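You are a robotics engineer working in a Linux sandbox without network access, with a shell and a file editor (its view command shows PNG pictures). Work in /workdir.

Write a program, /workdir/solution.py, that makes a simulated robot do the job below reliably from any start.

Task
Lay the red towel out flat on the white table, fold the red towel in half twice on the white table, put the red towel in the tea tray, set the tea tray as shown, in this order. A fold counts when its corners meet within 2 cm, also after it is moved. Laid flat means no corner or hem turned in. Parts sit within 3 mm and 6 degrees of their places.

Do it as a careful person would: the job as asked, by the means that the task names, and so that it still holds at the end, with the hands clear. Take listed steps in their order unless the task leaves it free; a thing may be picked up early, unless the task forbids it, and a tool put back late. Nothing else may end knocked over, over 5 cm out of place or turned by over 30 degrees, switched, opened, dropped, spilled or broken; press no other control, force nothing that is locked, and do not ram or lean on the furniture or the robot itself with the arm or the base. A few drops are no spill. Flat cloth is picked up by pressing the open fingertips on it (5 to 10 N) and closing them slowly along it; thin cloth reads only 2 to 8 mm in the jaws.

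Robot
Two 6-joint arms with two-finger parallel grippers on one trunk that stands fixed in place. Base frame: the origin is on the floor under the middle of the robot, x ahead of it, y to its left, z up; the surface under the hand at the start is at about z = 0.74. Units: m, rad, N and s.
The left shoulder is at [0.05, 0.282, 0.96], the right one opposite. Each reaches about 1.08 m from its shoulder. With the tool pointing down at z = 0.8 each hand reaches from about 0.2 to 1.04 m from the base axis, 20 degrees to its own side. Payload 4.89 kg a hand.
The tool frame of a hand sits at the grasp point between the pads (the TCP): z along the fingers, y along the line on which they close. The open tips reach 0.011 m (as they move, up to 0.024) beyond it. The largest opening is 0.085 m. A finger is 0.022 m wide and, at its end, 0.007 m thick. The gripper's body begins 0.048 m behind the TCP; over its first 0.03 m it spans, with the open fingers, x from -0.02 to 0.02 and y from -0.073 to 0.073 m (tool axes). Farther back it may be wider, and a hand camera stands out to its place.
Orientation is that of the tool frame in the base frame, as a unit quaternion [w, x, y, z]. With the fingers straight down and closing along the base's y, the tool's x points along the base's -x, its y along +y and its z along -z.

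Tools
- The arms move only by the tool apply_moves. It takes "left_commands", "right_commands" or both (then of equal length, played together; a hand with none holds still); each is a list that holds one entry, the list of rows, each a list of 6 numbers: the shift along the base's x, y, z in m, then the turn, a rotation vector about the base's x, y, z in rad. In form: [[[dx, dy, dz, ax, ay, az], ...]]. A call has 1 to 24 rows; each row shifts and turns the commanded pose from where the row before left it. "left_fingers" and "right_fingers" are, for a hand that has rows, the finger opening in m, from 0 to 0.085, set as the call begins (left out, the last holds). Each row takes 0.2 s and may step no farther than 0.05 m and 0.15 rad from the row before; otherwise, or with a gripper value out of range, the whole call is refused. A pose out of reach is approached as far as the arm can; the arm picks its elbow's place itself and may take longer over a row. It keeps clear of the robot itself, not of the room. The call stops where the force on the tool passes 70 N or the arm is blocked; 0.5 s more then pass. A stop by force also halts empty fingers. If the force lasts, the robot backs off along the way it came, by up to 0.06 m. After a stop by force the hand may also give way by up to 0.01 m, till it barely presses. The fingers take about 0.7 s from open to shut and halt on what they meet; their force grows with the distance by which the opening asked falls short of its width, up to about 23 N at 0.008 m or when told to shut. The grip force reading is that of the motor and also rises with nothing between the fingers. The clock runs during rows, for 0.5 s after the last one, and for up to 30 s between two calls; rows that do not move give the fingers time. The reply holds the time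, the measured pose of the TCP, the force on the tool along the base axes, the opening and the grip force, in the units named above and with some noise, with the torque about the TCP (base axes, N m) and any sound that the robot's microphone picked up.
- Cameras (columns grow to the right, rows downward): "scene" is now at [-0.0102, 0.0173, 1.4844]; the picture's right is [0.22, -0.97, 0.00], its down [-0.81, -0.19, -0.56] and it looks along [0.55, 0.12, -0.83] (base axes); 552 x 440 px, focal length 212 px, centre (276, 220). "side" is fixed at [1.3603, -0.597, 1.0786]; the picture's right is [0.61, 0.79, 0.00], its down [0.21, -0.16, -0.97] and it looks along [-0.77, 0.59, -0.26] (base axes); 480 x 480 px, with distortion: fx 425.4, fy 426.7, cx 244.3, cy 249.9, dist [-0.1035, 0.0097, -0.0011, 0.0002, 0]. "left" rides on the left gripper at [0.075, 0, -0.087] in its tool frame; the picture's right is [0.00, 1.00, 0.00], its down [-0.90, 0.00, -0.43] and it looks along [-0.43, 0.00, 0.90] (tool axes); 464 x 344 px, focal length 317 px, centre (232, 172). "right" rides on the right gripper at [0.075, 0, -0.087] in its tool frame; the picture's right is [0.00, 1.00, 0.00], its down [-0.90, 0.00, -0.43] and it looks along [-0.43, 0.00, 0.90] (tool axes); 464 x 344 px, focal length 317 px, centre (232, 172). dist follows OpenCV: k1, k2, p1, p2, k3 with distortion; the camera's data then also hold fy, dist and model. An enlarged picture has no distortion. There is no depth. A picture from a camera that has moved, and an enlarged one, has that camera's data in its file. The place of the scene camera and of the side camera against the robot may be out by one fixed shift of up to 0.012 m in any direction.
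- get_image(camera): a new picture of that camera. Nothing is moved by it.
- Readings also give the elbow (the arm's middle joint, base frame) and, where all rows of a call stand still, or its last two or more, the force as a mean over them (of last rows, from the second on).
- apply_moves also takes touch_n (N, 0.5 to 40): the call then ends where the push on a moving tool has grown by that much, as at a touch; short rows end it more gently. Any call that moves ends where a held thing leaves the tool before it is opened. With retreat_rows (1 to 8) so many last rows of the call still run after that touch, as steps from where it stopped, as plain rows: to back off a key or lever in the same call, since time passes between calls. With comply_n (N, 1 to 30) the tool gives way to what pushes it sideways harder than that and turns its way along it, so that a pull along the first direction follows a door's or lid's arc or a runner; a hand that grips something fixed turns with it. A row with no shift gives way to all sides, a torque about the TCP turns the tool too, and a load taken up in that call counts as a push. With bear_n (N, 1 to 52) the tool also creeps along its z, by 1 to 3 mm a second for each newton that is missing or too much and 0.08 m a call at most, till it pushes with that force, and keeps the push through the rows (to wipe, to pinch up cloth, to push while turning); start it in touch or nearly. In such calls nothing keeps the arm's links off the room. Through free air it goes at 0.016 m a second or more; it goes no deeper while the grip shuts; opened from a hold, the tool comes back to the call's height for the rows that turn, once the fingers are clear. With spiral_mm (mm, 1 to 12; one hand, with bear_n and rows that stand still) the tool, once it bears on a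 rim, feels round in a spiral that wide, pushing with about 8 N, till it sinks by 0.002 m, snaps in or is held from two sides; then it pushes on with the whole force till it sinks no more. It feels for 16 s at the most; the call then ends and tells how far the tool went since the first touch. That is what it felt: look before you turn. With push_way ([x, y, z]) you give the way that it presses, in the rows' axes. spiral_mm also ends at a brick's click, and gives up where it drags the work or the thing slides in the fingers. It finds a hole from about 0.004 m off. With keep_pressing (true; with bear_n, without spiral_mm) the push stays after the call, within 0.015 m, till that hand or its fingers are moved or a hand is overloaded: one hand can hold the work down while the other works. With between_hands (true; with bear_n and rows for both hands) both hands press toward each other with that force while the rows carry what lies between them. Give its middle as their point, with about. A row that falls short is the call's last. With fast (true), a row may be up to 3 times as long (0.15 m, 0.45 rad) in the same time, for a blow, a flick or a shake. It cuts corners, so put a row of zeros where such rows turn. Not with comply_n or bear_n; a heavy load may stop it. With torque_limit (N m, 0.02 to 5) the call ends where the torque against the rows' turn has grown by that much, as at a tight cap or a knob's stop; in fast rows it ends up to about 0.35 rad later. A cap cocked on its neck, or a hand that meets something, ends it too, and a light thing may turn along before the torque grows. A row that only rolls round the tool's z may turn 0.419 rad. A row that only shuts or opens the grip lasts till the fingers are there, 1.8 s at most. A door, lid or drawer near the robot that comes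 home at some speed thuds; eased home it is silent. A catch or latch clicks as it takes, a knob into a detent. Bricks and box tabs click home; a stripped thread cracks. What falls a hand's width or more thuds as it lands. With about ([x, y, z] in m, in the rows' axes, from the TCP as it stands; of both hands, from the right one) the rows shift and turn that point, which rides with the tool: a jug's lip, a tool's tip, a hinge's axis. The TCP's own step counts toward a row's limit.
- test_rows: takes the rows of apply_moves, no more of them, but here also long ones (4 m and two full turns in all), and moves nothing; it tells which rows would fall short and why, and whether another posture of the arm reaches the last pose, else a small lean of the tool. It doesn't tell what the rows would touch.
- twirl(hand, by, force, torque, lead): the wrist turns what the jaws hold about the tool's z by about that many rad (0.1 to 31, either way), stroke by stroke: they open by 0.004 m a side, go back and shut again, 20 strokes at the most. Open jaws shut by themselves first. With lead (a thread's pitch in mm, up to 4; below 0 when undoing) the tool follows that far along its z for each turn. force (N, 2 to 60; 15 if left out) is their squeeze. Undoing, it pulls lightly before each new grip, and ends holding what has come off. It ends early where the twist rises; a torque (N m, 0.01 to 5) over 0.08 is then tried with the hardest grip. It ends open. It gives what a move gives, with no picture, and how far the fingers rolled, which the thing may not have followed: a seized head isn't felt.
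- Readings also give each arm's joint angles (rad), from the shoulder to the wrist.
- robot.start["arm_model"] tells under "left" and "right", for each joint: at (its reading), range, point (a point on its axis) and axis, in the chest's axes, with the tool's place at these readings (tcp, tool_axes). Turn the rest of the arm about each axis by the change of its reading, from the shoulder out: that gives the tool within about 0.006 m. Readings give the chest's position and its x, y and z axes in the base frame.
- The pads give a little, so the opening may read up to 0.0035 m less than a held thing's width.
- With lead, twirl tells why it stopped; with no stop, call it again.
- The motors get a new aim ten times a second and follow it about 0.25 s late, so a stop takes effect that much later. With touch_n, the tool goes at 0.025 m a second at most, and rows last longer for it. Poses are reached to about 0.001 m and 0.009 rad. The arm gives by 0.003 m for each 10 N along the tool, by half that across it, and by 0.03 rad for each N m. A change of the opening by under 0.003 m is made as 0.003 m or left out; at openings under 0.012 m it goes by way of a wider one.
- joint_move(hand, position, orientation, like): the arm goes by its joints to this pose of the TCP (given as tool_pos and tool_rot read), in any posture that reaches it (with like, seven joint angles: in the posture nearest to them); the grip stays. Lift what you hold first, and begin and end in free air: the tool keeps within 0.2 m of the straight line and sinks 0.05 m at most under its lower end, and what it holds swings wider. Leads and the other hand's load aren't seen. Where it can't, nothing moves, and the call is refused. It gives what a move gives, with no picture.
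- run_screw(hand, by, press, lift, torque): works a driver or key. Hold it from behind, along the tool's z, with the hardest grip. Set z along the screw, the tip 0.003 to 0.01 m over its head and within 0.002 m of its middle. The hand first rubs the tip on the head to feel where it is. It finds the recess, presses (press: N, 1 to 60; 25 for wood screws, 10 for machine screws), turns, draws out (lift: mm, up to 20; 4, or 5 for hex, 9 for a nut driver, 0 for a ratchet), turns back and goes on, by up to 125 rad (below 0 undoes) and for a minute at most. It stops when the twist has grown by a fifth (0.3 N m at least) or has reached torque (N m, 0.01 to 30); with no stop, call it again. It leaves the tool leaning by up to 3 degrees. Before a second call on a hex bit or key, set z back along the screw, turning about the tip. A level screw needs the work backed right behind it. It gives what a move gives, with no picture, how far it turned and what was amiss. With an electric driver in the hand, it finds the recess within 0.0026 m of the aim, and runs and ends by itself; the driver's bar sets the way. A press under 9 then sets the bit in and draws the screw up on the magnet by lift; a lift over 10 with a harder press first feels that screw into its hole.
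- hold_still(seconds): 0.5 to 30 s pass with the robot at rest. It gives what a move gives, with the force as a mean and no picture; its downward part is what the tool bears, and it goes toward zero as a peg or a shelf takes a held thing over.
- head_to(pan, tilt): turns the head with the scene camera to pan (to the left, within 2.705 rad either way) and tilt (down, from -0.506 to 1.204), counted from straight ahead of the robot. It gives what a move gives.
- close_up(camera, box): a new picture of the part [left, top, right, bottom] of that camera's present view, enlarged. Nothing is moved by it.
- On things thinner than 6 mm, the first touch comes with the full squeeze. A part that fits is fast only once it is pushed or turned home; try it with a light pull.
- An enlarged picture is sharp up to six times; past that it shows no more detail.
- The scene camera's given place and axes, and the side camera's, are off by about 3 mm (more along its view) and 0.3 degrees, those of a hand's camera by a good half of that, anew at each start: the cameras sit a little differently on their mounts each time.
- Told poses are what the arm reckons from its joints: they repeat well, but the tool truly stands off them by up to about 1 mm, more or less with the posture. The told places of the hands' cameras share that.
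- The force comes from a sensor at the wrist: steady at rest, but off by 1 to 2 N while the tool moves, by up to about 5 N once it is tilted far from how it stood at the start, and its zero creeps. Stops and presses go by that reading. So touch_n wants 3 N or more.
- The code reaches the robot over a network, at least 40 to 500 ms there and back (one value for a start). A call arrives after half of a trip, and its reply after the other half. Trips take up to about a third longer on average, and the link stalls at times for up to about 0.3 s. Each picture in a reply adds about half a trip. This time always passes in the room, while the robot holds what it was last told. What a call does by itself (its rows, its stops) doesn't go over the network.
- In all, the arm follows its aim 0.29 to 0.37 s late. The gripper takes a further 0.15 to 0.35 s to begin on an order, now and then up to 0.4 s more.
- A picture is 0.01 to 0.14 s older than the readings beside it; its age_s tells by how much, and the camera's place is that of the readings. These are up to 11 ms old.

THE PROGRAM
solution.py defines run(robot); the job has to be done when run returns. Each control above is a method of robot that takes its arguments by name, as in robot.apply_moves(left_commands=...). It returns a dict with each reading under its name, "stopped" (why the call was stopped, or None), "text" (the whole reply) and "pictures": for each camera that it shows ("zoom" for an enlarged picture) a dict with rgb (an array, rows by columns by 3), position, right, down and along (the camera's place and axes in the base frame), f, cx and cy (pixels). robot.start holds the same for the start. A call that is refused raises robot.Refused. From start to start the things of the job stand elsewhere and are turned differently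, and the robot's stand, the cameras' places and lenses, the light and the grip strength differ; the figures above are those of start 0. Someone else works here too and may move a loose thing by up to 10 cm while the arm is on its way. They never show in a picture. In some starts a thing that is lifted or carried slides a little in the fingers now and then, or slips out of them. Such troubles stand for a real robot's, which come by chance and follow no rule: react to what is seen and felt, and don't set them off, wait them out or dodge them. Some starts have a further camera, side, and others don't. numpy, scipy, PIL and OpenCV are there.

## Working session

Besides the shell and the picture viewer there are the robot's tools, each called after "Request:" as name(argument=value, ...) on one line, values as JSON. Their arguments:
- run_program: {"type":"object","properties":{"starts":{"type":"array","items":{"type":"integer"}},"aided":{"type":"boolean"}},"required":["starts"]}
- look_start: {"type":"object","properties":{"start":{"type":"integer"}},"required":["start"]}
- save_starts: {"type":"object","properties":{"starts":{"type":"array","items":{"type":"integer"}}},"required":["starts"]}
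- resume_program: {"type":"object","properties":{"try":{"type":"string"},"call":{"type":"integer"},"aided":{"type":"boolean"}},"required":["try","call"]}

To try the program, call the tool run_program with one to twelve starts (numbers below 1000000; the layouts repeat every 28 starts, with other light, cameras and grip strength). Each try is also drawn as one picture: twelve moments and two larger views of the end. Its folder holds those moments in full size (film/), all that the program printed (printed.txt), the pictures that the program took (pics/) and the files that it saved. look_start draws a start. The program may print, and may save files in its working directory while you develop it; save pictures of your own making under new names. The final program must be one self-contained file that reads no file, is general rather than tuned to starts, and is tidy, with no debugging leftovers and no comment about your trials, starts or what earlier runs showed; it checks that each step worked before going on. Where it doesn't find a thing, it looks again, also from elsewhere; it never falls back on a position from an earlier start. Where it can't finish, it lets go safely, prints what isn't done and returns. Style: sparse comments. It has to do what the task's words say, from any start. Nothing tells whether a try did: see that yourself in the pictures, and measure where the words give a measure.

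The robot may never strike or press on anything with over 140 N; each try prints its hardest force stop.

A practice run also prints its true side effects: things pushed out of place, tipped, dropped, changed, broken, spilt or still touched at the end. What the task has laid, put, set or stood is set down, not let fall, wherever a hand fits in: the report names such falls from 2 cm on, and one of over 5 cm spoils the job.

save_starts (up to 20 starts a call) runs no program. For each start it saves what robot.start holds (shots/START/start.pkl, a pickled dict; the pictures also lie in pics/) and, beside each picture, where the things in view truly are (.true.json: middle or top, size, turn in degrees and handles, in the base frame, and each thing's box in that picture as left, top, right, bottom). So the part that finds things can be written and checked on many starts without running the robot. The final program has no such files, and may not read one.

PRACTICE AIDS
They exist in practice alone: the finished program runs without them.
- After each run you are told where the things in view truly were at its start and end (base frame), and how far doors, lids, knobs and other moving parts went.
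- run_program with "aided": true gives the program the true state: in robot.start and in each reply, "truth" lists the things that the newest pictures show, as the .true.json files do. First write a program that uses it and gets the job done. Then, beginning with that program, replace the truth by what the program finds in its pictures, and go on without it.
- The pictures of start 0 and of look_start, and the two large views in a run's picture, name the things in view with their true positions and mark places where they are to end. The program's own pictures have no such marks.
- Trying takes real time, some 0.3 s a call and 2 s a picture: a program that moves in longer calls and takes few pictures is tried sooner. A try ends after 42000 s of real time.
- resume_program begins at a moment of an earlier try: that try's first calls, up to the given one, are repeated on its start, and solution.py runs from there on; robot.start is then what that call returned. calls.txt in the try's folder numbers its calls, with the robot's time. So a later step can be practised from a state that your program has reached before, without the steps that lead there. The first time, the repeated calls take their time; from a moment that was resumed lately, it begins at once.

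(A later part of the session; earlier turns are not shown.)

```bash
cd /workdir && cat src/f_tea.py
```

```text
# ---------------------------------------------------------------- seeing the tea set

TRAY, TRAY_FLOOR, TRAY_TOP = 0.29, TABLE_Z + 0.004, TABLE_Z + 0.024
# circle: height and radius of its plainest edge; hold: the fingertips' height on it; seated: its foot's z in place
Kind = namedtuple("Kind", "name circle radius tall hold seated")
Thing = namedtuple("Thing", "kind at")
HOLDER = Kind("glass holder", (0.028, 0.0227), 0.024, 0.03, 0.010, TRAY_FLOOR)
GLASS = Kind("tea glass", (0.079, 0.024), 0.025, 0.08, 0.05, TRAY_FLOOR + 0.005)
SHAKER = Kind("sugar shaker", (0.047, 0.025), 0.028, 0.064, 0.019, TRAY_FLOOR)
FALLEN = Kind("fallen glass", None, 0.045, 0.05, 0.008, None)
RING = Kind("ring", (0.008, 0.027), 0.029, 0.01, None, TRAY_FLOOR)
WIDE_RING = RING._replace(circle=(0.008, 0.031))
COUNT = {HOLDER: 3, GLASS: 3, SHAKER: 1}
RINGS = np.array([[-0.105, 0.101], [-0.04, 0.101], [0.025, 0.101], [0.099, 0.101]])  # from the tray's middle
TOWEL_BAY = np.array([0.0, -0.043])


def stencil(size, grid):
    """Offsets from the middle cell of a patch of the grid."""
    reach = int(size / grid.step)
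    return np.moveaxis(np.mgrid[-reach:reach + 1, -reach:reach + 1], 0, -1) * grid.step


def likeness(views, kind, grid, base):
    """For each cell, how well the edges in the views run along the circle of a thing standing there."""
    height, radius = kind.circle
    points = grid.points(base + height)
    edges, count = 0.0, 0.0
    for view in views:
        image = np.sqrt(view.sample(view.rgb, points) + 20)
        gx, gy = (ndimage.gaussian_filter(image, (0.8, 0.8, 0), order=o) for o in ((1, 0, 0), (0, 1, 0)))
        sees = ndimage.binary_erosion(view.sees(points), iterations=3)
        edges = edges + sees * ((gx + 1j * gy) ** 2).sum(2) / ((gx ** 2 + gy ** 2).sum(2) + 0.015)
        count = count + sees
    offsets = stencil(radius + 0.004, grid) @ [1, 1j]
    ring = np.exp(-((abs(offsets) - radius) / grid.step) ** 2)
    kernel = ring / ring.sum() * np.exp(-2j * np.angle(offsets))
    return signal.fftconvolve(edges / np.maximum(count, min(2, len(views))), kernel, "same").real


def peak(score, grid):
    """The place and the value of a score's summit."""
    top = np.array(np.unravel_index(score.argmax(), score.shape))
    low = np.maximum(top - 3, 0)
    patch = score[low[0]:top[0] + 4, low[1]:top[1] + 4]
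    return grid.place(low + ndimage.center_of_mass(np.maximum(patch - score.max() + 0.15, 0))), float(score.max())


def golden(r, g, b):
    return (g - b > 0.28 * (r + 20)) & (g > 0.6 * r)


def teal(r, g, b):
    return np.minimum(g, b) > 1.3 * r + 6


def crimson(r, g, b):
    return (r > 1.4 * np.maximum(g, b) + 8) & (g < 1.3 * b + 10)


def pale_blue(r, g, b):
    return (np.minimum(g, b) > 1.02 * r + 1) & (g < 1.3 * r)


def share(views, grid, z, colour):
    """For each cell, the share of the views that see it in a colour."""
    points = grid.points(z)
    sees = [view.sees(points) for view in views]
    hits = [seen & colour(*np.moveaxis(view.sample(view.rgb, points), 2, 0)) for view, seen in zip(views, sees)]
    return (np.sum(hits, 0) / np.maximum(np.sum(sees, 0), 1)).astype(np.float32)


def beyond_tray(offsets, angle):
    """How far outside the tray's rim places lie, given from its middle."""
    return abs(offsets @ turn(z=angle)[:2, :2]).max(-1) - TRAY / 2


def find_tray(views, grid):
    """The middle of the golden square and the bearing of one of its sides."""
    gold = share(views, grid, TRAY_TOP - 0.003, golden)

    def fit(angle):
        out = beyond_tray(stencil(0.75 * TRAY, grid), angle)
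        band = -np.sign(out) * (abs(out) < 0.008)
        return *peak(signal.fftconvolve(gold, 2 * band / abs(band).sum(), "same"), grid), angle

    angle = max(map(fit, np.linspace(-0.8, 0.8, 33)), key=lambda f: f[1])[2]
    middle, score, angle = max(map(fit, angle + np.linspace(-0.04, 0.04, 9)), key=lambda f: f[1])
    if score < 0.25:
        raise Trouble("the tray is not in sight")
    return middle, angle


def find_things(views, grid, middle, angle):
    cells = grid.points(0)[..., :2]
    on_tray = beyond_tray(cells - middle, angle) < 0
    scores = {kind: np.where(on_tray, likeness(views, kind, grid, kind.seated), likeness(views, kind, grid, TABLE_Z))
              for kind in (GLASS, SHAKER, HOLDER)}
    scores[SHAKER] += np.minimum(cv2.blur(share(views, grid, TABLE_Z + 0.03, teal), (61, 61)), 0.05) * 6 - 0.25
    scores[HOLDER] -= 0.5 * cv2.blur(share(views, grid, TABLE_Z + 0.03, golden), (31, 31))
    things = []
    for kind, score in scores.items():
        for _ in range(COUNT[kind]):
            for other in things:
                score[np.linalg.norm(cells - other.at, axis=2) < 0.04] = 0
            if score.max() > 0.52:
                things.append(Thing(kind, peak(score, grid)[0]))
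    return things


def find_fallen(views, grid):
    """The red band of a glass that lies on its side and the bearing of its rim, if there is one."""
    band, body, rim = (share(views, grid, TABLE_Z + 0.035, colour) for colour in (crimson, pale_blue, golden))

    def fit(angle):
        along, across = np.moveaxis(stencil(0.06, grid) @ turn(z=angle)[:2, :2], 2, 0)

        def mean(image, middle, half):
            part = (abs(across) < 0.014) & (abs(along + middle) < half)
            return np.maximum(signal.fftconvolve(image, part / part.sum(), "same"), 0)

        score = np.cbrt(mean(band, 0, 0.003) * mean(body, -0.026, 0.018) * mean(body, 0.015, 0.007))
        return *peak(score * (0.8 + 0.2 * mean(rim, 0.029, 0.003)), grid), angle

    at, score, angle = max(map(fit, np.arange(-np.pi, np.pi, 0.1)), key=lambda f: f[1])
    return (at, angle) if score > 0.4 else None


# ---------------------------------------------------------------- setting the tray

Job = namedtuple("Job", "kind ring seat")
JOBS = [Job(HOLDER, k, RING) for k in range(3)] + [Job(GLASS, k, HOLDER) for k in range(3)] + [Job(SHAKER, 3, WIDE_RING)]
OVER_ALL = TABLE_Z + 0.11
ALOFT = pose((0.7, 0.3), 1.4, lean=(0.8, 0))  # the left upper arm upright, out of the right wrist's way


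def off_line(point, a, b):
    along = np.clip((point - a) @ (b - a) / max(dist(a, b) ** 2, 1e-9), 0, 1)
    return dist(point, a + along * (b - a))


class TeaSet:
    """The right hand's work at the tray."""

    def __init__(self, arms, edge):
        self.arms, self.edge = arms, edge
        self.middle = self.angle = None
        self.things, self.fallen = [], None
        self.bias = np.zeros(2)  # of the hand camera, at yaw 0
        self.done = []

    def on_tray(self, offset, angle=None):
        return self.middle + turn(z=self.angle if angle is None else angle)[:2, :2] @ offset

    def floor(self, at):
        return TRAY_FLOOR if beyond_tray(at - self.middle, self.angle) < 0 else TABLE_Z

    def contains(self, places):
        return self.middle is not None and beyond_tray(places - self.middle, self.angle).max() < 0

    def in_place(self, job):
        """Whether the last survey shows the part at its ring; a glass hides its holder."""
        return any(dist(t.at, self.on_tray(RINGS[job.ring])) < 0.012 for t in self.things
                   if t.kind == job.kind or (t.kind, job.kind) == (GLASS, HOLDER))

    def survey(self, aside=0.0):
        """Find the tray and the parts in views along the parts' row and over the tray."""
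        arms, views = self.arms, []
        arms.travel({"left": ALOFT}, 0.9, fingers=OPEN)
        row = [(x + aside, 0.45, 0.99 + abs(aside)) for x in np.linspace(0.66, 0.3, 5)]
        for x, y, z in row + [(x, 0.3, 1.03) for x in ((0.38, 0.56, 0.7) if aside else (0.38,))]:
            arms.travel({"right": pose((x, self.edge + y), z, -1.35, (0, 0.12))}, 0.95, fingers=OPEN, rest=1)
            views.append(arms.look("right"))
        coarse = Grid((0.15, self.edge - 0.05), (0.85, self.edge + 0.58), 0.002)
        self.middle, angle = find_tray(views, coarse)
        grid = Grid((0.2, self.edge), (0.8, self.edge + 0.58), 0.001)
        angles = wrap(angle + np.arange(4) * np.pi / 2)
        if self.angle is None:
            rings = ndimage.maximum_filter(likeness(views, RING, grid, TRAY_FLOOR), 21)
            self.angle = max(angles, key=lambda a: grid.at(rings, [self.on_tray(r, a) for r in RINGS[:3]]).sum())
        self.angle = min(angles, key=lambda a: abs(wrap(a - self.angle)))
        fallen = find_fallen(views, coarse)
        self.things = [t for t in find_things(views, grid, self.middle, self.angle)
                       if not fallen or dist(t.at, fallen[0]) > 0.035]
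        self.fallen = fallen if sum(t.kind == GLASS for t in self.things) < COUNT[GLASS] else None
        self.done = [job for job in self.done if self.in_place(job)]

    def take_stock(self):
        """Survey, and again from elsewhere while something is missing."""
        for aside in (0.0, 0.045, -0.02):
            try:
                self.survey(aside)
            except Trouble as trouble:
                print("Looking again:", trouble)
                continue
            if self.fallen or len(self.things) + sum(job.kind == GLASS for job in self.done) >= len(JOBS):
                return
        if self.middle is None:
            raise Trouble("the tray is not in sight")

    def sight(self, kind, at, base, yaw):
        """The exact middle of a thing that is under the hand."""
        grid = Grid(at - 0.06, at + 0.06, 0.001)
        views = [self.arms.look("right")]
        score = likeness(views, kind, grid, base)
        if kind is SHAKER:
            # Its body, seen past the lid, makes a second circle.
            score -= 3 * cv2.blur(share(views, grid, base + kind.circle[0], teal), (33, 33))
        found, score = peak(score * (np.linalg.norm(grid.points(0)[..., :2] - at, axis=2) < 0.024), grid)
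        if score < 0.42:
            raise Trouble(f"the {kind.name} is not where it was")
        return found - turn(z=yaw)[:2, :2] @ self.bias

    def pinpoint(self, kind, at, base, yaw):
        for _ in range(2):
            self.arms.travel({"right": pose(at, max(OVER_ALL, base + kind.tall + 0.055), yaw)}, OVER_ALL,
                             fingers=OPEN, rest=2)
            at, before = self.sight(kind, at, base, yaw), at
            if dist(at, before) < 0.012:
                break
        return at

    def calibrate(self):
        """Find the hand camera's error from two opposite looks at one ring."""
        back, front = (self.pinpoint(RING, self.on_tray(RINGS[2]), TRAY_FLOOR, yaw) for yaw in (np.pi, 0.0))
        if dist(back, front) > 0.016:
            raise Trouble("two looks at a ring disagree")
        self.bias += (front - back) / 2

    def roomy_yaw(self, kind, at, base):
        """The yaw at which the fingers around a part keep clearest of its neighbours."""

        def room(yaw):
            least = 0.012
            for other in self.things:
                rise = TABLE_Z + other.kind.tall + 0.005 - base - kind.hold
                if rise > 0 and dist(other.at, at) > 0.02:
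                    hand = np.interp(rise, (0.02, 0.045, 0.07), (0.012, 0.018, 0.022)), \
                        kind.radius + np.interp(rise, (0.02, 0.045, 0.07), (0.018, 0.036, 0.046))
                    beyond = abs((other.at - at) @ turn(z=yaw)[:2, :2]) - hand
                    least = min(least, np.linalg.norm(np.maximum(beyond, 0)) - other.kind.radius)
            return least - 0.002 * abs(yaw - 0.2 * (at[0] < 0.3))

        return max(np.arange(-0.6, 2.6, 0.1), key=room)

    def carry_height(self, kind, start, via, goal):
        """The least height of a part's foot on a way between two places."""
        height = TRAY_TOP + 0.02
        for other in self.things:
            gap = min(off_line(other.at, start, via), off_line(other.at, via, goal)) - other.kind.radius
            top = TABLE_Z + other.kind.tall + 0.008
            if dist(other.at, start) > 0.02 and gap < 0.08:
                height = max(height, top + 0.008 if gap < kind.radius + 0.012 else top - kind.hold - 0.01)
        return height

    def holding(self, kind):
        least, most = (0.028, 0.052) if kind is FALLEN else (2 * kind.radius - 0.008, 2 * kind.radius + 0.004)
        if not least < self.arms.width("right") < most:
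            raise Trouble(f"the {kind.name} is not in the fingers")

    def close_on(self, kind, grasp):
        arms = self.arms
        if arms.feel("right", grasp, 5):
            if arms.pose("right")[2] > grasp[2] + 0.012:
                raise Trouble(f"the fingers met something at the {kind.name}")
            arms.shift(["right"], z=0.002)
        arms.grip(["right"], 0.0, 4)
        self.holding(kind)

    def pick(self, part):
        arms, kind, base = self.arms, part.kind, self.floor(part.at)
        if any(dist(part.at, self.on_tray(ring)) < 0.012 for ring in RINGS):
            base = kind.seated
        yaw = self.roomy_yaw(kind, part.at, base)
        at = self.pinpoint(kind, part.at, base, yaw)
        arms.move({"right": pose(at, OVER_ALL - 0.018, yaw)}, 0.15, fingers=2 * kind.radius + 0.014)
        low = pose(at, base + kind.tall + 0.012, yaw)
        if arms.pose("right")[2] > low[2] + 0.005 and arms.feel("right", low, 5):
            raise Trouble(f"the fingers met something over the {kind.name}")
        if dist(self.sight(kind, at, base, yaw), at) > 0.005:
            raise Trouble(f"the {kind.name} has moved")
        self.close_on(kind, pose(at, base + kind.hold, yaw))
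        self.things = [t for t in self.things if t is not part]
        return at

    def set_down(self, kind, at, base, rim, yaw):
        """Lower the held part till it stands; tells whether it got past a rim."""
        arms = self.arms

        def past_rim():
            return arms.pose("right")[2] - kind.hold < rim - 0.005

        arms.move({"right": pose(at, rim + kind.hold + 0.012, yaw)}, 0.1, rest=1)
        self.holding(kind)
        arms.feel("right", pose(at, base + kind.hold - 0.012, yaw), 4, 0.012)
        if rim > base and not past_rim():
            arms.grip(["right"], None, 4, bear_n=8, spiral_mm=4)
        return past_rim()

    def open_hand(self):
        arms = self.arms
        arms.grip(["right"], min(arms.width("right") + 0.011, OPEN), 3)
        arms.move({"right": shifted(arms.pose("right"), z=0.03)}, 0.08)

    def let_go(self):
        """Open the hand, first lowering what it still grips till that stands."""
        arms, here = self.arms, self.arms.pose("right")
        if arms.width("right") > 0.02 and arms.now["right_grasp_force"] > 8:
            arms.feel("right", pose(here, self.floor(here[:2]) + 0.004, here[3], here[4:]), 4)
        self.open_hand()

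    def release(self, kind, at):
        self.open_hand()
        self.things.append(Thing(kind, at))
        return self.things[-1]

    def carry(self, kind, start, goal, yaw):
        """Bring the held part over a place, going round tall things rather than over them."""
        here = self.arms.pose("right")
        vias = [(start + goal) / 2] + [np.array([goal[0], y]) for y in np.linspace(goal[1], start[1], 5)[1:]]
        via = min(vias, key=lambda via: self.carry_height(kind, start, via, goal))
        z = self.carry_height(kind, start, via, goal) + kind.hold
        self.arms.move({"right": [pose(here, z, here[3]), pose(via, z, (here[3] + yaw) / 2), pose(goal, z, yaw)]}, 0.12)
        self.holding(kind)

    def take_fallen(self, at, angle):
        """Grip a lying glass at its waist; tells whether its rim is on the camera's side."""
        arms = self.arms
        pan = arm_span("right", pose(at, OVER_ALL))[1]

        def facing(rim_side):
            return pan + np.clip(wrap(angle + np.pi * rim_side - pan), -2.85, 2.85)

        rim_side = at[1] - 0.11 * np.sin(facing(True)) < self.edge + 0.54
        for z in (OVER_ALL + 0.02, OVER_ALL - 0.015):
            arms.travel({"right": pose(at, z, facing(rim_side))}, z, fingers=OPEN, rest=2)
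            found = find_fallen([arms.look("right")], Grid(at - 0.1, at + 0.1, 0.002))
            if not found:
                raise Trouble("the fallen glass is not where it was")
            at, angle = found
        waist = at - 0.012 * heading(angle)
        arms.move({"right": pose(waist, OVER_ALL - 0.02, facing(rim_side))}, 0.1, fingers=0.058)
        self.close_on(FALLEN, pose(waist, self.floor(waist) + FALLEN.hold, facing(rim_side)))
        return rim_side

    def stand_up(self):
        """Carry the fallen glass to the table's edge and stand it there with the hand level."""
        arms = self.arms
        spot = np.array([max(0.7, self.middle[0] + 0.28), self.edge + 0.065])
        if not self.take_fallen(*self.fallen):
            self.carry(FALLEN, arms.pose("right")[:2], spot + 0.1 * Y, np.pi)
            self.set_down(FALLEN, spot + 0.1 * Y, TABLE_Z, TABLE_Z, np.pi)
            self.open_hand()
            self.take_fallen(spot + 0.1 * Y, np.pi)
        self.carry(FALLEN, arms.pose("right")[:2], spot, -np.pi / 2)
        level = pose(spot, TABLE_Z + 0.036, -np.pi / 2, (0, 1.52))
        arms.move({"right": [pose(spot, TABLE_Z + 0.07, -np.pi / 2, (0, 0.6)), shifted(level, z=0.025)]}, 0.1, rest=2)
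        self.holding(FALLEN)
        arms.feel("right", shifted(level, z=-0.012), 3, 0.012)
        arms.grip(["right"], 0.07, 4)
        arms.move({"right": [shifted(level, -0.07 * Y), pose(spot - 0.07 * Y, 0.92, -np.pi / 2, (0, 0.7)),
                             pose(spot, 0.92, -np.pi / 2)]}, 0.12)
        self.things.append(Thing(GLASS, spot - 0.014 * Y))

    def set_aside(self, kind, start):
        """Stand the held part on a free patch of the table."""
        spots = [np.array([x, self.edge + 0.42]) for x in np.arange(0.3, 0.7, 0.02)]
        spot = max(spots, key=lambda at: min([0.1, beyond_tray(at - self.middle, self.angle) + 0.04]
                                             + [dist(at, t.at) for t in self.things]) - 0.01 * dist(at, start))
        yaw = self.roomy_yaw(kind, spot, TABLE_Z)
        self.carry(kind, start, spot, yaw)
        self.set_down(kind, spot, TABLE_Z, TABLE_Z, yaw)
        return self.release(kind, spot)

    def bring(self, job):
        kind, seat = job.kind, self.on_tray(RINGS[job.ring])
        taken = [self.on_tray(RINGS[other.ring]) for other in self.done if other.kind == kind]
        free = [t for t in self.things if t.kind == kind and all(dist(t.at, at) > 0.02 for at in taken)]
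        if not free:
            raise Trouble(f"no {kind.name} is in sight")
        part = min(free, key=lambda t: dist(t.at, seat) + 2 * abs(t.at[1] - seat[1]))
        if dist(part.at, seat) < 0.05:
            part = self.set_aside(kind, self.pick(part))
        yaw = wrap(2 * self.angle) / 2
        seat = self.pinpoint(job.seat, seat, TRAY_FLOOR, yaw)
        for allowed in (0.0018, 0.0025, 0.003):
            self.carry(kind, self.pick(part), seat, yaw)
            if not self.set_down(kind, seat, kind.seated, TRAY_FLOOR + job.seat.tall, yaw):
                self.set_aside(kind, seat)
                raise Trouble(f"the {kind.name} did not go into its place")
            part = self.release(kind, seat)
            miss = self.pinpoint(kind, seat, kind.seated, yaw) - seat
            if np.linalg.norm(miss) < 0.003:
                self.bias[1] += 0.5 * miss @ left_of(heading(yaw))
            if np.linalg.norm(miss) < allowed:
                return
        raise Trouble(f"the {kind.name} is off its place")

    def set_tray(self):
        """Bring the parts that are not in place, till a survey shows them all there."""
        for _ in range(8):
            self.take_stock()
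            if len(self.done) == len(JOBS):
                return
            try:
                if not self.bias.any():
                    self.calibrate()
                if self.fallen:
                    self.stand_up()
                for job in JOBS:
                    if job not in self.done:
                        self.bring(job)
                        self.done.append(job)
            except Trouble as trouble:
                print("Trying again:", trouble)
                self.let_go()
        raise Trouble("these are not in place: " + ", ".join(job.kind.name for job in JOBS if job not in self.done))
```

```bash
cd /workdir && cat mk.sh dev/r11.py dev/x.py dev/p.py; cat dev/hook.py; cat fd.sh; cat dev/wl.py
```

```text
#!/bin/bash
# mk.sh [dev run file]: build solution.py
if [ -n "$1" ]; then cat src/*.py dev/hook.py "$@" > solution.py; else cat src/*.py > solution.py; fi
python3 -m py_compile solution.py && python3 -m pyflakes solution.py 2>/dev/null | head
def _stage(name,label):
    f=getattr(Folder,name)
    def w(self,*a,**k):
        try: r=f(self,*a,**k)
        except Trouble as e: log('!',label,e); raise
        if r is not None: said(label,r)
        return r
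    setattr(Folder,name,w)
_stage('fold_lengthwise','FOLD1'); _stage('fold_crosswise','FOLD2'); _stage('put_in','PUT'); _stage('settle','SETTLED')
_cv=Folder.close_view
def _cv2(self,at,*a):
    r=_cv(self,at,*a)
    if at[0]<0.6: said('IN',r)
    return r
Folder.close_view=_cv2
_wrap(Folder,'back_off',args=False)
_c0=Arms.call
CAP=10000
def _cap(self,tool,**a):
    if _S['calls']>=CAP: log('CAP'); raise SystemExit
    return _c0(self,tool,**a)
Arms.call=_cap
_run0=run
def run(robot):
    try: _run0(robot)
    except SystemExit: pass
    log('END')
def _ts(self): raise SystemExit
TeaSet.take_stock=_ts
CAP=220
CAP=650


# ======== development hook
from scipy import optimize
import time as _t, pickle as _pk, functools as _ft, traceback as _tb
_LOG=open('log.txt','w'); _T0=_t.time(); _S={'n':0,'truth':None,'calls':0,'depth':0}
def log(*a): print('[%4d c%d t%d]'%(_t.time()-_T0,_S['calls'],_S.get('time',0)),*a,file=_LOG,flush=True)
def _f(v):
    if isinstance(v,Corner): return 'C(%.3f,%.3f in%.2f a%d s%d)'%(*v.at,bearing(v.inward),np.degrees(v.angle),v.side)
    if isinstance(v,Shape): return 'O(%.3f)'%(v.area/0.135)
    if isinstance(v,dict): return '{'+', '.join('%s:%s'%(str(k)[0],_f(x)) for k,x in v.items())+'}'
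    if isinstance(v,np.ndarray): return str(np.round(v,3).tolist()) if v.size<13 else 'arr'
    if isinstance(v,(list,tuple)): return '['+', '.join(_f(x) for x in v)+']'
    if isinstance(v,float): return '%.4g'%v
    return str(v)[:60]
def _towel():
    for t in _S['truth'] or []:
        if t['name']=='red towel': return t
def _tt(t):
    c=np.array(t['own_corners']); d=np.linalg.norm(c-np.roll(c,-1,0),axis=1)
    return 'TRUE %s sides %s top %s open %s'%(t['own_corners'],(d*1000).astype(int).tolist(),t['top_z'],t['lies_open'])
_call=Arms.call
def _c(self,tool,**a):
    r=_call(self,tool,**a); _S['calls']+=1; _S['time']=self.now['time']; _S['arms']=self
    if r.get('truth'): _S['truth']=r['truth']
    if r.get('stopped') and 'as much as was asked' not in r['stopped']: log('   stop:',r['stopped'][:110])
    return r
Arms.call=_c
def _wrap(cls,name,args=True,truth=False,width=False,side=False):
    f=getattr(cls,name)
    @_ft.wraps(f)
    def w(self,*a,**k):
        if args: log('>',name,*[_f(x) for x in a])
        try: r=f(self,*a,**k)
        except Trouble as e:
            log('!',name,e); raise
        arms=_S.get('arms')
        if side and SIDECAM and 'side' in arms.robot.start.get('pictures',{'side':1}):
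            try: arms.call('get_image',camera='side')
            except Trouble: pass
        t=_towel()
        if r is not None or truth or width:
            log('<',name,_f(r) if r is not None else '', 'w %.4f %.4f'%(arms.width('left'),arms.width('right')) if width else '', _tt(t) if truth and t else '')
        return r
    setattr(cls,name,w)
SIDECAM=False
_oi=Outline.__init__
def _o(self,*a,**k):
    _oi(self,*a,**k)
    P=TOP.points(CLOTH_Z)[::2,::2]; im=np.zeros(P.shape,np.uint8)
    for v in self.views:
        s=v.sees(P); im[s]=np.clip(v.sample(v.rgb,P)[s][:,::-1],0,255)
    im[tuple((self.cells//2).T)]=(0,255,0)
    c=lambda p:tuple(int(round(a)) for a in ((np.array(p[:2])-TOP.low)/TOP.step/2)[::-1])
    t=_towel()
    for i,m in enumerate(t['own_corners'] if t else []): cv2.circle(im,c(m),3,[(0,0,0),(255,0,0),(255,0,255),(0,200,255)][i],-1)
    x0=0.22 if self.middle[0]<0.6 else 0.6
    (a,b),(d,e)=c((x0,-0.38)),c((x0+0.5,0.28)); im=np.ascontiguousarray(im[b:e,a:d][::-1,::-1])
    cv2.putText(im,'c%d v%d %.2f/%s'%(_S['calls'],len(self.views),self.area/0.135,t and t['lies_open']),(3,14),0,0.45,(0,255,255),1)
    _S['n']+=1; cv2.imwrite('o_%03d_%s.png'%(_S['n'],len(self.views)),im)
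Outline.__init__=_o
for _n in ('survey','inspect','left_view'): _wrap(Towel,_n,args=False,truth=True)
for _n in ('open_out','fetch','brush','draw_out'): _wrap(Towel,_n)
_wrap(Towel,'pinch',width=True); _wrap(Towel,'stretch',args=False,width=True)
_wrap(Towel,'best_hem',args=False); _wrap(Towel,'lay_diagonal')
_ins=Towel.inspect
def _ins2(self,shape):
    shape=_ins(self,shape); fr=shape.frame(); t=_towel()
    if shape.area>0.6*LONG*SHORT: log('ST',(sides(fr)*1000).round().astype(int).tolist(),(shape.dents(fr)*1000).astype(int).tolist(),_depths(shape),'FLAT' if self.is_flat(shape,STRAIGHT) else 'G' if self.near_hem_is_straight(shape,STRAIGHT) else 'b')
    return shape
Towel.inspect=_ins2
_la=Towel.lay_away; _lt=Towel.lay_toward
def _la2(self,c,s): log('LAY','far' if c['left'].side<0 else 'over'); return _la(self,c,s)
def _lt2(self,c,s): log('LAY near'); return _lt(self,c,s)
Towel.lay_away=_la2; Towel.lay_toward=_lt2
def _depths(shape):
    w=_towel()
    if not w: return ''
    c=np.array(w['own_corners']); fr=shape.frame()
    ins=cv2.distanceTransform(shape.mask.astype(np.uint8),cv2.DIST_L2,5)
    _,idx=optimize.linear_sum_assignment(np.linalg.norm(fr[:,None]-c[None,:,:2],axis=2))
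    c=c[idx]
    return 'in %s z %s d %s'%(TOP.at(ins,c[:,:2]).round().astype(int).tolist(),((c[:,2]-0.74)*1000).round().astype(int).tolist(),(sides(c)*1000).astype(int).tolist())
def _corn():
    w=_towel()
    if not w: return ''
    c=np.array(w['own_corners']); D=np.linalg.norm(c[:,None]-c[None],axis=2)
    return 'top %s '%w['top_z']+'D '+' '.join('%d'%(1000*D[i,j]) for i,j in((0,3),(1,2),(0,1),(2,3),(0,2),(1,3)))
def said(label,shape):
    fr=shape.frame(); log(label,'at',_f(fr[0]),'sides',_f((sides(fr)*1000).round()),'dents',_f(shape.dents(fr)*1000//1),_corn(),_cs())
def peek(t,label='',side=True):
    a=t.arms
    if side and 'side' in SIDES: a.call('get_image',camera='side')
    else: a.call('get_image',camera='right')
    w=_towel()
    if w:
        c=np.array(w['own_corners']); D=np.linalg.norm(c[:,None]-c[None],axis=2)
        log('PEEK',label,'w %.4f %.4f'%(a.width('left'),a.width('right')),w['own_corners'],'top',w['top_z'],'d03 %d d12 %d d01 %d d23 %d d02 %d d13 %d'%tuple(1000*D[i,j] for i,j in((0,3),(1,2),(0,1),(2,3),(0,2),(1,3))))
SIDES=['side']
def C(t,label,cam='right'):
    t.arms.call('get_image',camera=cam); c=np.array(_towel()['own_corners'])
    log('%-10s'%label,'w %.4f %.4f'%(t.arms.width('left'),t.arms.width('right')),' '.join('(%d,%d,%d)'%tuple(np.round((p-[0,0,0.74])*1000)) for p in c),'top',_towel()['top_z'])
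    return c
def _cs():
    w=_towel()
    return ' '.join('(%d,%d,%d)'%tuple(np.round((np.array(p)-[0,0,0.74])*1000)) for p in w['own_corners']) if w else ''
def zoom(t,p,half,name):
    a=t.arms; v=View(a.call('get_image',camera='side')['pictures']['side']); u=v.project(np.array([p]))[0]
    r=a.call('close_up',camera='side',box=[int(u[0]-half),int(u[1]-half),int(u[0]+half),int(u[1]+half)])
    _S['n']+=1; cv2.imwrite('z_%03d_%s.png'%(_S['n'],name),cv2.resize(np.asarray(r['pictures']['zoom']['rgb'])[...,::-1],(250,250),interpolation=cv2.INTER_AREA))
def _near(kind,at):
    c=[t for t in _S['truth'] or [] if kind.name in t['name']]
    if not c: return ''
    t=min(c,key=lambda t:dist(t['centre'][:2],at)); return 'err(%.1f,%.1f) z%.3f t%s'%(*(1000*(at-t['centre'][:2])),t['foot_top_z'][0],t['tilt'])
if 'TeaSet' in globals():
    _pk0=peak
    def peak(s,g):
        r=_pk0(s,g); _S['sc']=_S.get('sc',[])+[round(float(r[1]),2)]; return r
    _pp=TeaSet.pinpoint
    def _pp2(self,kind,at,base,yaw):
        try: r=_pp(self,kind,at,base,yaw)
        except Trouble as e: log('! pin',e,_S['sc'][-1],_near(kind,at)); raise
        log('pin',kind.name,'(%.4f,%.4f) moved %.1f yaw %.1f sc'%(*r,1000*dist(r,at),yaw),_S['sc'][-1],_near(kind,r)); return r
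    TeaSet.pinpoint=_pp2
    _sv=TeaSet.survey
    def _sv2(self,*a):
        _S['sc']=[]
        try: _sv(self,*a)
        except Trouble as e: log('! TEA survey',e); raise
        log('TEA tray',_f(self.middle),'%.3f'%self.angle,''.join(t.kind.name.split()[1][0] for t in self.things),_S['sc'][-len(self.things):],'tray %.2f'%max(_S['sc'][:42]),_f(self.fallen))
        log('   ',[_near(t.kind,t.at) for t in self.things])
    TeaSet.survey=_sv2
    _sd=TeaSet.set_down
    def _sd2(self,kind,at,base,rim,yaw):
        r=_sd(self,kind,at,base,rim,yaw); a=self.arms; p=a.pose('right')
        log('down',r,'lack %.1f off %s'%(1000*(p[2]-kind.hold-base),_f((1000*(p[:2]-at)).round(1))),'F',_f(a.force('right')),'w',a.width('right'),'g',a.now['right_grasp_force']); return r
    TeaSet.set_down=_sd2
    _si=TeaSet.sight
    def _si2(self,kind,at,base,yaw):
        low=self.arms.pose('right')[2]<0.845
        try: r=_si(self,kind,at,base,yaw)
        except Trouble as e: log('! sight',e,_S['sc'][-1]); raise
        if low: log('   low look',_S['sc'][-1],'off %.1f'%(1000*dist(r,at)))
        return r
    TeaSet.sight=_si2
    _wrap(TeaSet,'take_fallen',width=True); _wrap(TeaSet,'stand_up')
    _wrap(TeaSet,'bring',args=False); _wrap(TeaSet,'pick',args=False,width=True)
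    _call1=Arms.call
    def _c1(self,tool,**a):
        r=_call1(self,tool,**a)
        if 'spiral_mm' in a: log('SPIRAL',r['stopped'],r['text'][:200].replace('\n',' '))
        return r
    Arms.call=_c1
_lg=Towel.let_go
def _lg2(self):
    if any(HELD<self.arms.width(h)<0.016 for h in HANDS): log('> let_go')
    return _lg(self)
Towel.let_go=_lg2
#!/bin/bash
# fd.sh NNN: fold distances per run
for d in runs/$1_start*; do echo "== ${d##*start}"; grep -hE "FOLD|SETT|IN " $d/log.txt | sed -E 's/^\[ *[0-9]+ //; s/at \[[^]]*\] //; s/\.0//g' | cut -c1-${2:-190}; done
import sys,re,glob
for d in sorted(glob.glob('runs/'+sys.argv[1])):
    out=[]
    for l in open(d+'/log.txt'):
        m=re.search(r'< pinch \[(.*)\] w ([\d.]+) ([\d.]+)',l)
        if m: out.append('/'.join('%d'%round(float(x)*1e4) if float(x)<0.02 else '-' for x in m.groups()[1:]))
        m=re.search(r'< stretch ([\d.]+)',l)
        if m: out.append('s%d'%(float(m[1])*1000))
        m=re.search(r'< survey O\(([\d.]+)\)',l)
        if m: out.append('=%d|'%(float(m[1])*100))
        m=re.search(r'LAY (\w)|> (o)pen_out|> lay_(d)iag|> (b)rush|(FOLD)|> (l)et_go',l)
        if m: out.append({'o':'OPEN'}.get(m[2]) or next(g for g in m.groups() if g).upper())
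    print(d[-3:],' '.join(out).replace('| ','|'))
```

```bash
cd /workdir && for s in 221 216; do echo == $s; grep -E "ST |LAY|brush|lay_diag|pinch \[|open_out|FOLD" runs/101_start$s/log.txt | sed -E 's/^\[ *[0-9]+ //' | cut -c1-170; done
```

```text
== 221
c4 t4] > open_out O(0.198)
c10 t20] < pinch [right] w 0.0852 0.0029 
c20 t48] < pinch [left] w 0.0024 0.0029 
c20 t48] > lay_diagonal -1 -0.7854
c24 t63] < lay_diagonal [[0.73, 0.151], True]  
c26 t65] LAY far
c32 t77] < pinch [left] w 0.0024 0.0029 
c43 t103] ST [266, 451, 311, 449] [1, 5, 5, 24] in [2, 0, 0, 9] z [1, 1, 1, 1] d [284, 434, 283, 433] b
c43 t103] > brush O(0.961) 3
c53 t124] ST [266, 449, 312, 451] [1, 6, 6, 24] in [1, 0, 0, 13] z [1, 1, 1, 1] d [284, 434, 282, 431] b
c53 t124] LAY over
c60 t139] < pinch [left, right] w 0.0019 0.0024 
c71 t163] ST [267, 445, 237, 457] [7, 2, 4, 3] in [1, 3, 12, 0] z [1, 3, 3, 3] d [223, 433, 213, 451] G
c71 t163] LAY near
c78 t180] < pinch [left, right] w 0.0029 0.0024 
c93 t212] ST [315, 452, 312, 454] [1, 1, 13, 4] in [1, 0, 7, 0] z [1, 1, 20, 5] d [316, 441, 291, 454] G
c93 t212] > brush O(1.057) 2
c103 t231] ST [324, 420, 256, 456] [2, 9, 35, 4] in [0, 0, 28, 0] z [1, 2, 5, 6] d [316, 425, 151, 453] G
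c103 t231] > open_out O(0.907)
c110 t250] < pinch [right] w 0.0847 0.0029 
c120 t274] < pinch [] w 0.0017 0.0029 
c127 t289] < pinch [left] w 0.0024 0.0029 
c127 t289] > lay_diagonal -1 0.7854
c131 t303] < lay_diagonal [[0.73, 0.151], True]  
c139 t318] < pinch [left] w 0.0029 0.0029 
c139 t318] > lay_diagonal 1 0.7854
c143 t329] < lay_diagonal [[0.97, 0.151], True]  
c145 t332] LAY over
c151 t344] < pinch [left] w 0.0024 0.0029 
c162 t370] ST [283, 449, 264, 455] [1, 1, 13, 6] in [3, 2, 4, 0] z [5, 3, 7, 1] d [252, 446, 216, 456] G
c162 t370] LAY near
c169 t387] < pinch [left, right] w 0.0019 0.0029 
c184 t418] ST [315, 454, 315, 455] [1, 1, 1, 21] in [3, 1, 0, 19] z [3, 5, 4, 1] d [314, 451, 286, 423] b
c184 t418] > brush O(1.063) 3
c194 t438] ST [316, 454, 314, 455] [2, 1, 2, 21] in [2, 1, 0, 20] z [3, 5, 4, 1] d [314, 451, 285, 424] b
c194 t438] LAY over
c201 t456] < pinch [left, right] w 0.0019 0.0029 
c212 t481] ST [273, 446, 244, 457] [4, 3, 3, 4] in [1, 1, 12, 0] z [1, 2, 3, 1] d [241, 435, 212, 454] G
c212 t481] LAY near
c219 t494] < pinch [left, right] w 0.0024 0.0024 
== 216
c4 t5] > open_out O(0.199)
c10 t21] < pinch [right] w 0.0851 0.0023 
c20 t52] < pinch [left] w 0.0036 0.0029 
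c20 t52] > lay_diagonal -1 -0.7854
c24 t67] < lay_diagonal [[0.73, 0.151], True]  
c26 t70] LAY far
c32 t86] < pinch [left] w 0.0029 0.0023 
c43 t112] ST [267, 444, 311, 448] [1, 4, 6, 22] in [0, 3, 0, 9] z [1, 7, 1, 1] d [280, 421, 284, 436] b
c43 t112] > brush O(0.953) 3
c53 t134] ST [264, 444, 315, 449] [1, 4, 7, 24] in [0, 3, 0, 16] z [1, 8, 1, 1] d [280, 422, 281, 429] b
c53 t134] LAY over
c60 t152] < pinch [left, right] w 0.0023 0.0029 
c71 t177] ST [275, 448, 239, 451] [4, 1, 7, 2] in [0, 0, 38, 0] z [1, 3, 3, 1] d [246, 421, 199, 447] G
c71 t177] LAY near
c78 t196] < pinch [left, right] w 0.0023 0.0023 
c93 t228] ST [319, 451, 293, 441] [3, 4, 17, 7] in [0, 0, 4, 0] z [1, 1, 20, 1] d [314, 440, 270, 449] G
c93 t228] > brush O(1.011) 2
c103 t249] ST [314, 437, 300, 451] [4, 13, 2, 4] in [0, 0, 1, 0] z [1, 1, 19, 1] d [313, 437, 293, 453] G
c103 t249] LAY over
c110 t267] < pinch [left, right] w 0.0023 0.0029 
c121 t292] ST [285, 443, 275, 453] [1, 2, 8, 19] in [0, 1, 0, 7] z [1, 4, 13, 1] d [255, 442, 213, 438] b
c121 t292] > brush O(0.926) 3
c131 t314] ST [285, 446, 277, 453] [2, 2, 2, 16] in [0, 0, 5, 7] z [1, 4, 27, 1] d [254, 440, 233, 439] b
c131 t314] LAY over
c138 t332] < pinch [right] w 0.0004 0.0023 
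c145 t347] < pinch [left] w 0.0023 0.0023 
c156 t372] ST [270, 448, 242, 452] [2, 4, 9, 4] in [0, 0, 38, 0] z [1, 1, 3, 1] d [224, 408, 204, 451] G
c156 t372] LAY near
c163 t387] < pinch [left, right] w 0.0023 0.0023 
c178 t419] ST [317, 445, 308, 455] [1, 1, 11, 2] in [0, 0, 3, 0] z [1, 1, 15, 1] d [315, 438, 299, 457] G
c178 t419] > brush O(1.044) 2
c188 t441] ST [315, 445, 308, 453] [2, 1, 4, 2] in [0, 0, 2, 0] z [1, 1, 19, 1] d [314, 446, 303, 457] FLAT
c194 t461] < pinch [left, right] w 0.0029 0.0029 
c203 t482] FOLD1 at [0.741, -0.258] sides [154.0, 457.0, 148.0, 447.0] dents [3.0, 5.0, 17.0, 4.0] top 0.764 D 458 447 24 5 463 442 (875,198,3) (876,182,22) (888,-265,2) 
c205 t487] > open_out O(0.487)
c211 t504] < pinch [right] w 0.0851 0.0029 
```

```bash
cd /workdir && for s in 217 199 224; do echo == $s; grep -E "ST |LAY|brush|lay_diag|open_out" runs/101_start$s/log.txt | sed -E 's/^\[ *[0-9]+ //' | cut -c1-170; done; cat dev/op2.py; cat om.sh
```

```text
== 217
c4 t4] > open_out O(0.199)
c20 t47] > lay_diagonal -1 -0.7854
c24 t61] < lay_diagonal [[0.73, 0.155], False]  
c26 t64] LAY far
c43 t105] ST [267, 456, 299, 446] [2, 1, 4, 9] in [1, 8, 0, 0] z [1, 1, 1, 1] d [260, 423, 299, 442] b
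c43 t105] > brush O(0.948) 3
c53 t126] ST [267, 454, 298, 447] [2, 1, 3, 8] in [2, 8, 0, 0] z [1, 1, 1, 1] d [260, 423, 300, 451] b
c53 t126] LAY near
c75 t175] ST [318, 456, 311, 457] [3, 8, 3, 3] in [1, 5, 1, 0] z [1, 19, 1, 1] d [306, 444, 310, 456] G
c75 t175] > brush O(1.068) 1
c85 t195] ST [319, 456, 310, 456] [3, 3, 1, 2] in [1, 4, 1, 0] z [1, 13, 1, 1] d [314, 450, 310, 456] FLAT
== 199
c4 t4] > open_out O(0.199)
c20 t45] > lay_diagonal -1 -0.7854
c24 t60] < lay_diagonal [[0.73, 0.151], True]  
c26 t63] LAY far
c43 t105] ST [269, 446, 319, 451] [2, 1, 8, 8] in [1, 3, 0, 0] z [1, 1, 1, 1] d [265, 423, 306, 452] b
c43 t105] > brush O(0.977) 3
c53 t125] ST [269, 446, 319, 451] [2, 1, 8, 8] in [1, 3, 0, 0] z [1, 1, 1, 1] d [265, 423, 304, 454] b
c53 t125] LAY near
c75 t174] ST [318, 452, 313, 455] [1, 10, 2, 3] in [2, 4, 0, 0] z [1, 19, 1, 1] d [308, 444, 313, 456] G
c75 t174] > brush O(1.062) 1
c85 t194] ST [318, 451, 312, 456] [1, 1, 2, 2] in [1, 3, 0, 0] z [1, 10, 1, 1] d [314, 451, 313, 457] FLAT
== 224
c4 t5] > open_out O(0.197)
c20 t51] > lay_diagonal -1 -0.7854
c24 t68] < lay_diagonal [[0.73, 0.155], True]  
c26 t71] LAY far
c43 t117] ST [270, 452, 295, 451] [2, 2, 3, 8] in [0, 1, 0, 1] z [1, 1, 1, 1] d [250, 445, 305, 446] b
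c43 t117] > brush O(0.950) 3
c53 t140] ST [270, 452, 293, 452] [1, 1, 2, 7] in [0, 2, 0, 1] z [1, 1, 1, 1] d [250, 445, 305, 448] G
c53 t140] LAY near
c75 t195] ST [310, 449, 314, 458] [1, 2, 1, 3] in [0, 0, 1, 1] z [1, 1, 1, 1] d [312, 446, 310, 457] FLAT
import sys,glob,cv2,numpy as np,re,json
cols=[]
for d in [glob.glob('runs/%s'%a)[0] for a in sys.argv[1:]]:
    L=sorted(glob.glob(d+'/pics/*_left.png'))[1:]
    m=re.search(r'> pinch \{l:(\[.*?\])\} ([\d.]+)',open(d+'/log.txt').read()); p=eval(m[1]); op=float(m[2])
    ims=[]
    for f in L[:2]:
        im=cv2.imread(f); c=json.load(open(f[:-3]+'json'))
        A=np.array([c['right'],c['down'],c['along']])
        def pr(q):
            e=A@(np.array(q)-c['position']); return np.array([c['cx']+c['f']*e[0]/e[2],c['cy']+c['f']*e[1]/e[2]])
        g=np.mgrid[0.1:-0.1:220j,0.08:-0.12:220j]; P=np.stack([g[0]+p[0],g[1]+p[1],0*g[0]+0.746],-1)
        e=(P-c['position'])@A.T; uv=(np.array([c['cx'],c['cy']])+c['f']*e[...,:2]/e[...,2:]).astype(np.float32)
        w=cv2.remap(im,uv[...,0],uv[...,1],cv2.INTER_LINEAR)
        for s in (1,-1):
            o=s*op/2*np.array([-np.sin(p[3]),np.cos(p[3])]); cv2.circle(w,(int((0.08-o[1])*1100),int((0.1-o[0])*1100)),4,(0,255,0),2)
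        ims.append(w)
    ims.append(cv2.resize(cv2.imread(L[2])[0:300,110:410],(220,220),interpolation=cv2.INTER_AREA))
    c=np.vstack(ims); cv2.putText(c,d[-3:],(2,14),0,0.45,(0,255,255),1); cols.append(c)
cv2.imwrite('v/m1.png',np.hstack(cols))
#!/bin/bash
# om.sh cols files... : montage of small outline drawings
python3 - "$@" <<'PY'
import sys,cv2,numpy as np,re
cols=int(sys.argv[1]); ims=[]
for f in sys.argv[2:]:
    im=cv2.imread(f)
    if im.shape[0]>260: s=250/im.shape[0]; im=cv2.resize(im,None,fx=s,fy=s,interpolation=cv2.INTER_AREA)
    b=np.zeros((250,336,3),np.uint8); im=im[:250,:336]; b[:im.shape[0],:im.shape[1]]=im
    cv2.putText(b,re.sub(r'runs/|pics/|start|\.png','',f),(3,244),0,0.45,(0,255,255),1); ims.append(b)
while len(ims)%cols: ims.append(np.zeros_like(ims[0]))
cv2.imwrite('v/m1.png',np.vstack([np.hstack(ims[i:i+cols]) for i in range(0,len(ims),cols)]))
PY
```

```bash
cd /workdir && python3 dev/op2.py '101*221' '101*216' '101*224' '101*199' '101*211' '101*223' '099*212' '099*220'
```

```text
(no output)
```

View /workdir/v/m1.png

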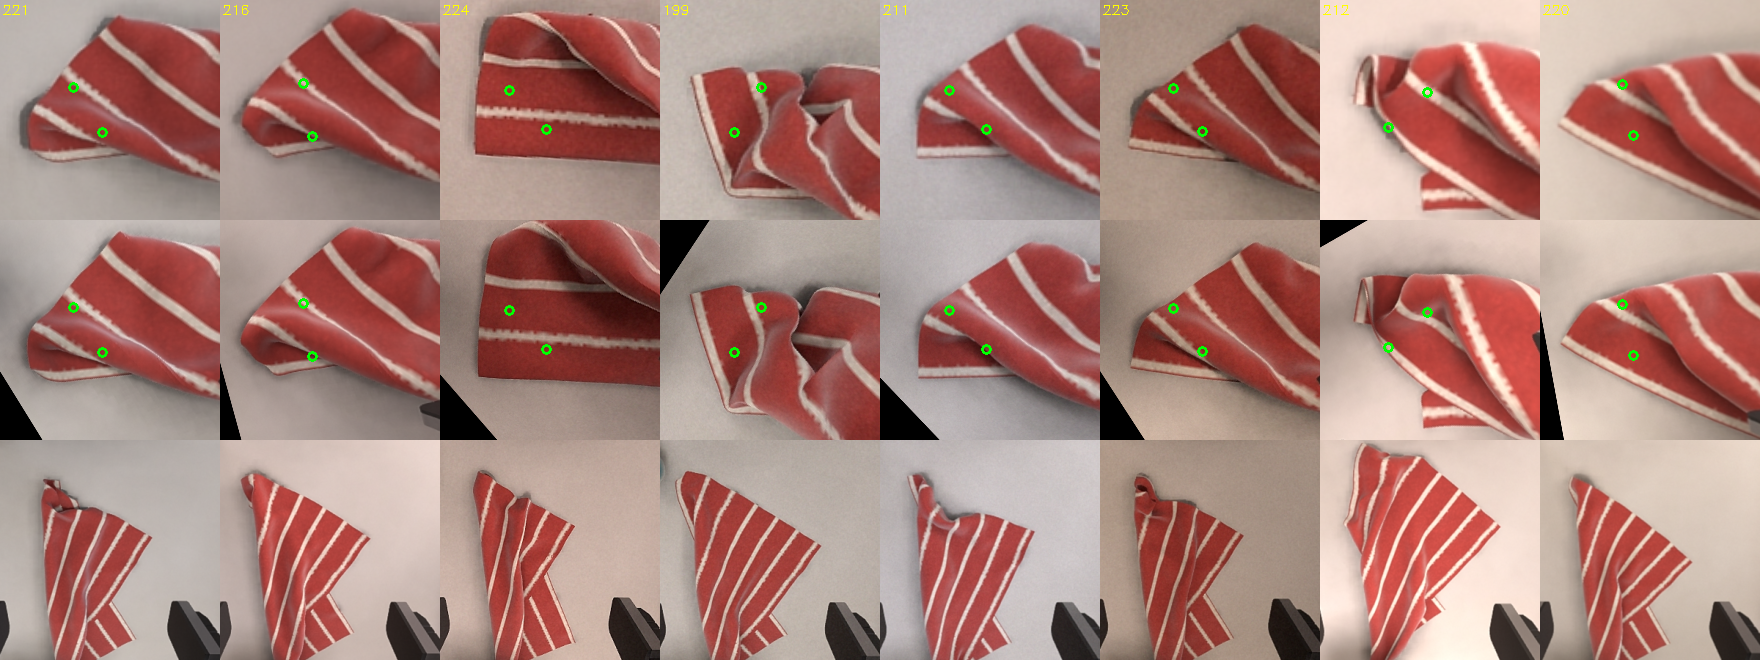

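```bash
cd /workdir && cat dev/tl.py; python3 dev/tl.py '099*'; python3 dev/tl.py '098*'; python3 dev/tl.py '097*'; cat dev/sub.py
```

```text
import sys,glob,re,json,cv2,numpy as np
exec(''.join(open(f).read() for f in sorted(glob.glob('src/[a-d]*.py'))))
def load(f):
    c=json.load(open(f[:-3]+'json')); c['rgb']=cv2.imread(f)[...,::-1]; return View(c)
out=[]
for d in sorted(sum((glob.glob('runs/%s'%a) for a in sys.argv[1:]),[])):
    t=open(d+'/log.txt').read()
    m=re.search(r'left_view .*?TRUE (\[\[.*?\]\])',t); g=re.search(r'< stretch ([\d.]+)',t)
    if not m or not g or 'fell short' in t[:m.start()]: continue
    c=np.array(eval(m[1])); y0=eval(re.search(r'TRUE (\[\[.*?\]\])',t)[1])[0][1]
    mid=-0.0315+y0+0.044; hand=np.array([0.742,mid-0.239]); w=unit((0.2,1))
    sh=Outline([load(sorted(glob.glob(d+'/pics/*_left.png'))[1])])
    cs=[k for k in sh.corners(widest=2.7) if k.at[1]>hand[1]+0.15]
    k=max(cs,key=lambda k:dist(k.at,hand)-0.04*k.angle)
    out.append((dist(k.at,hand),'%s b along %d aside %d | seen %d aside %d ang %d in %.2f err %d| gap %d'%(d[5:],1000*(c[1,:2]-hand)@w,1000*(c[1,:2]-hand)@left_of(w),1000*dist(k.at,hand),1000*(k.at-hand)@left_of(w),np.degrees(k.angle),wrap(bearing(k.inward)-bearing(hand-k.at)),1000*dist(k.at,c[1,:2]),1000*float(g[1]))))
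for _,o in sorted(out): print(o)
099_start211 b along 280 aside -83 | seen 290 aside -83 ang 93 in -0.69 err 2| gap 342
099_start221 b along 287 aside -86 | seen 299 aside -85 ang 96 in -0.49 err 1| gap 364
099_start212 b along 293 aside -67 | seen 309 aside -113 ang 111 in -0.48 err 46| gap 395
099_start217 b along 299 aside -71 | seen 309 aside -71 ang 96 in -0.41 err 2| gap 386
099_start220 b along 326 aside -23 | seen 325 aside -24 ang 90 in 0.45 err 2| gap 451
099_start214 b along 331 aside -50 | seen 332 aside -50 ang 97 in 0.14 err 3| gap 453
099_start219 b along 339 aside -61 | seen 344 aside -63 ang 94 in 0.01 err 2| gap 452
099_start216 b along 351 aside 43 | seen 353 aside 43 ang 91 in 0.52 err 1| gap 432
099_start215 b along 354 aside 50 | seen 357 aside 52 ang 92 in 0.69 err 2| gap 443
099_start222 b along 356 aside 41 | seen 359 aside 39 ang 92 in 0.60 err 2| gap 452
099_start213 b along 353 aside 64 | seen 361 aside 64 ang 95 in 0.65 err 2| gap 437
099_start218 b along 366 aside 14 | seen 369 aside 14 ang 91 in 0.52 err 1| gap 451
098_start201 b along 271 aside -44 | seen 273 aside -45 ang 97 in 0.57 err 2| gap 385
098_start203 b along 324 aside -72 | seen 331 aside -71 ang 96 in -0.04 err 0| gap 452
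098_start198 b along 324 aside -84 | seen 335 aside -85 ang 89 in -0.07 err 1| gap 452
098_start207 b along 338 aside -65 | seen 339 aside -68 ang 97 in 0.05 err 6| gap 452
098_start202 b along 340 aside -39 | seen 344 aside -39 ang 91 in 0.20 err 1| gap 439
098_start200 b along 339 aside 80 | seen 349 aside 77 ang 92 in 0.87 err 3| gap 438
098_start209 b along 356 aside 29 | seen 355 aside 29 ang 92 in 0.60 err 2| gap 452
098_start206 b along 360 aside 37 | seen 359 aside 35 ang 90 in 0.51 err 3| gap 452
098_start199 b along 362 aside 1 | seen 359 aside 4 ang 92 in 0.42 err 4| gap 451
098_start193 b along 360 aside 2 | seen 360 aside 4 ang 91 in 0.44 err 2| gap 452
098_start197 b along 362 aside 34 | seen 363 aside 32 ang 94 in 0.47 err 2| gap 442
098_start196 b along 364 aside 15 | seen 366 aside 20 ang 93 in 0.44 err 4| gap 452
097_start198 b along 238 aside 9 | seen 234 aside 86 ang 89 in 0.47 err 79| gap 326
097_start207 b along 251 aside -8 | seen 252 aside 77 ang 97 in 0.12 err 87| gap 333
097_start209 b along 256 aside 45 | seen 258 aside 121 ang 77 in 0.26 err 81| gap 371
097_start206 b along 264 aside 6 | seen 270 aside 100 ang 92 in 0.22 err 94| gap 372
097_start200 b along 257 aside 26 | seen 273 aside 87 ang 106 in 0.25 err 60| gap 368
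097_start201 b along 277 aside 3 | seen 281 aside 93 ang 97 in 0.56 err 91| gap 378
097_start203 b along 284 aside 14 | seen 290 aside 102 ang 101 in 0.19 err 89| gap 364
097_start204 b along 340 aside 64 | seen 349 aside 64 ang 89 in 0.62 err 2| gap 451
097_start208 b along 358 aside 55 | seen 362 aside 56 ang 93 in 0.50 err 0| gap 453
def sub(f,a,b):
    f='/workdir/src/'+f; s=open(f).read(); assert s.count(a)==1,(f,a,s.count(a)); open(f,'w').write(s.replace(a,b))
```

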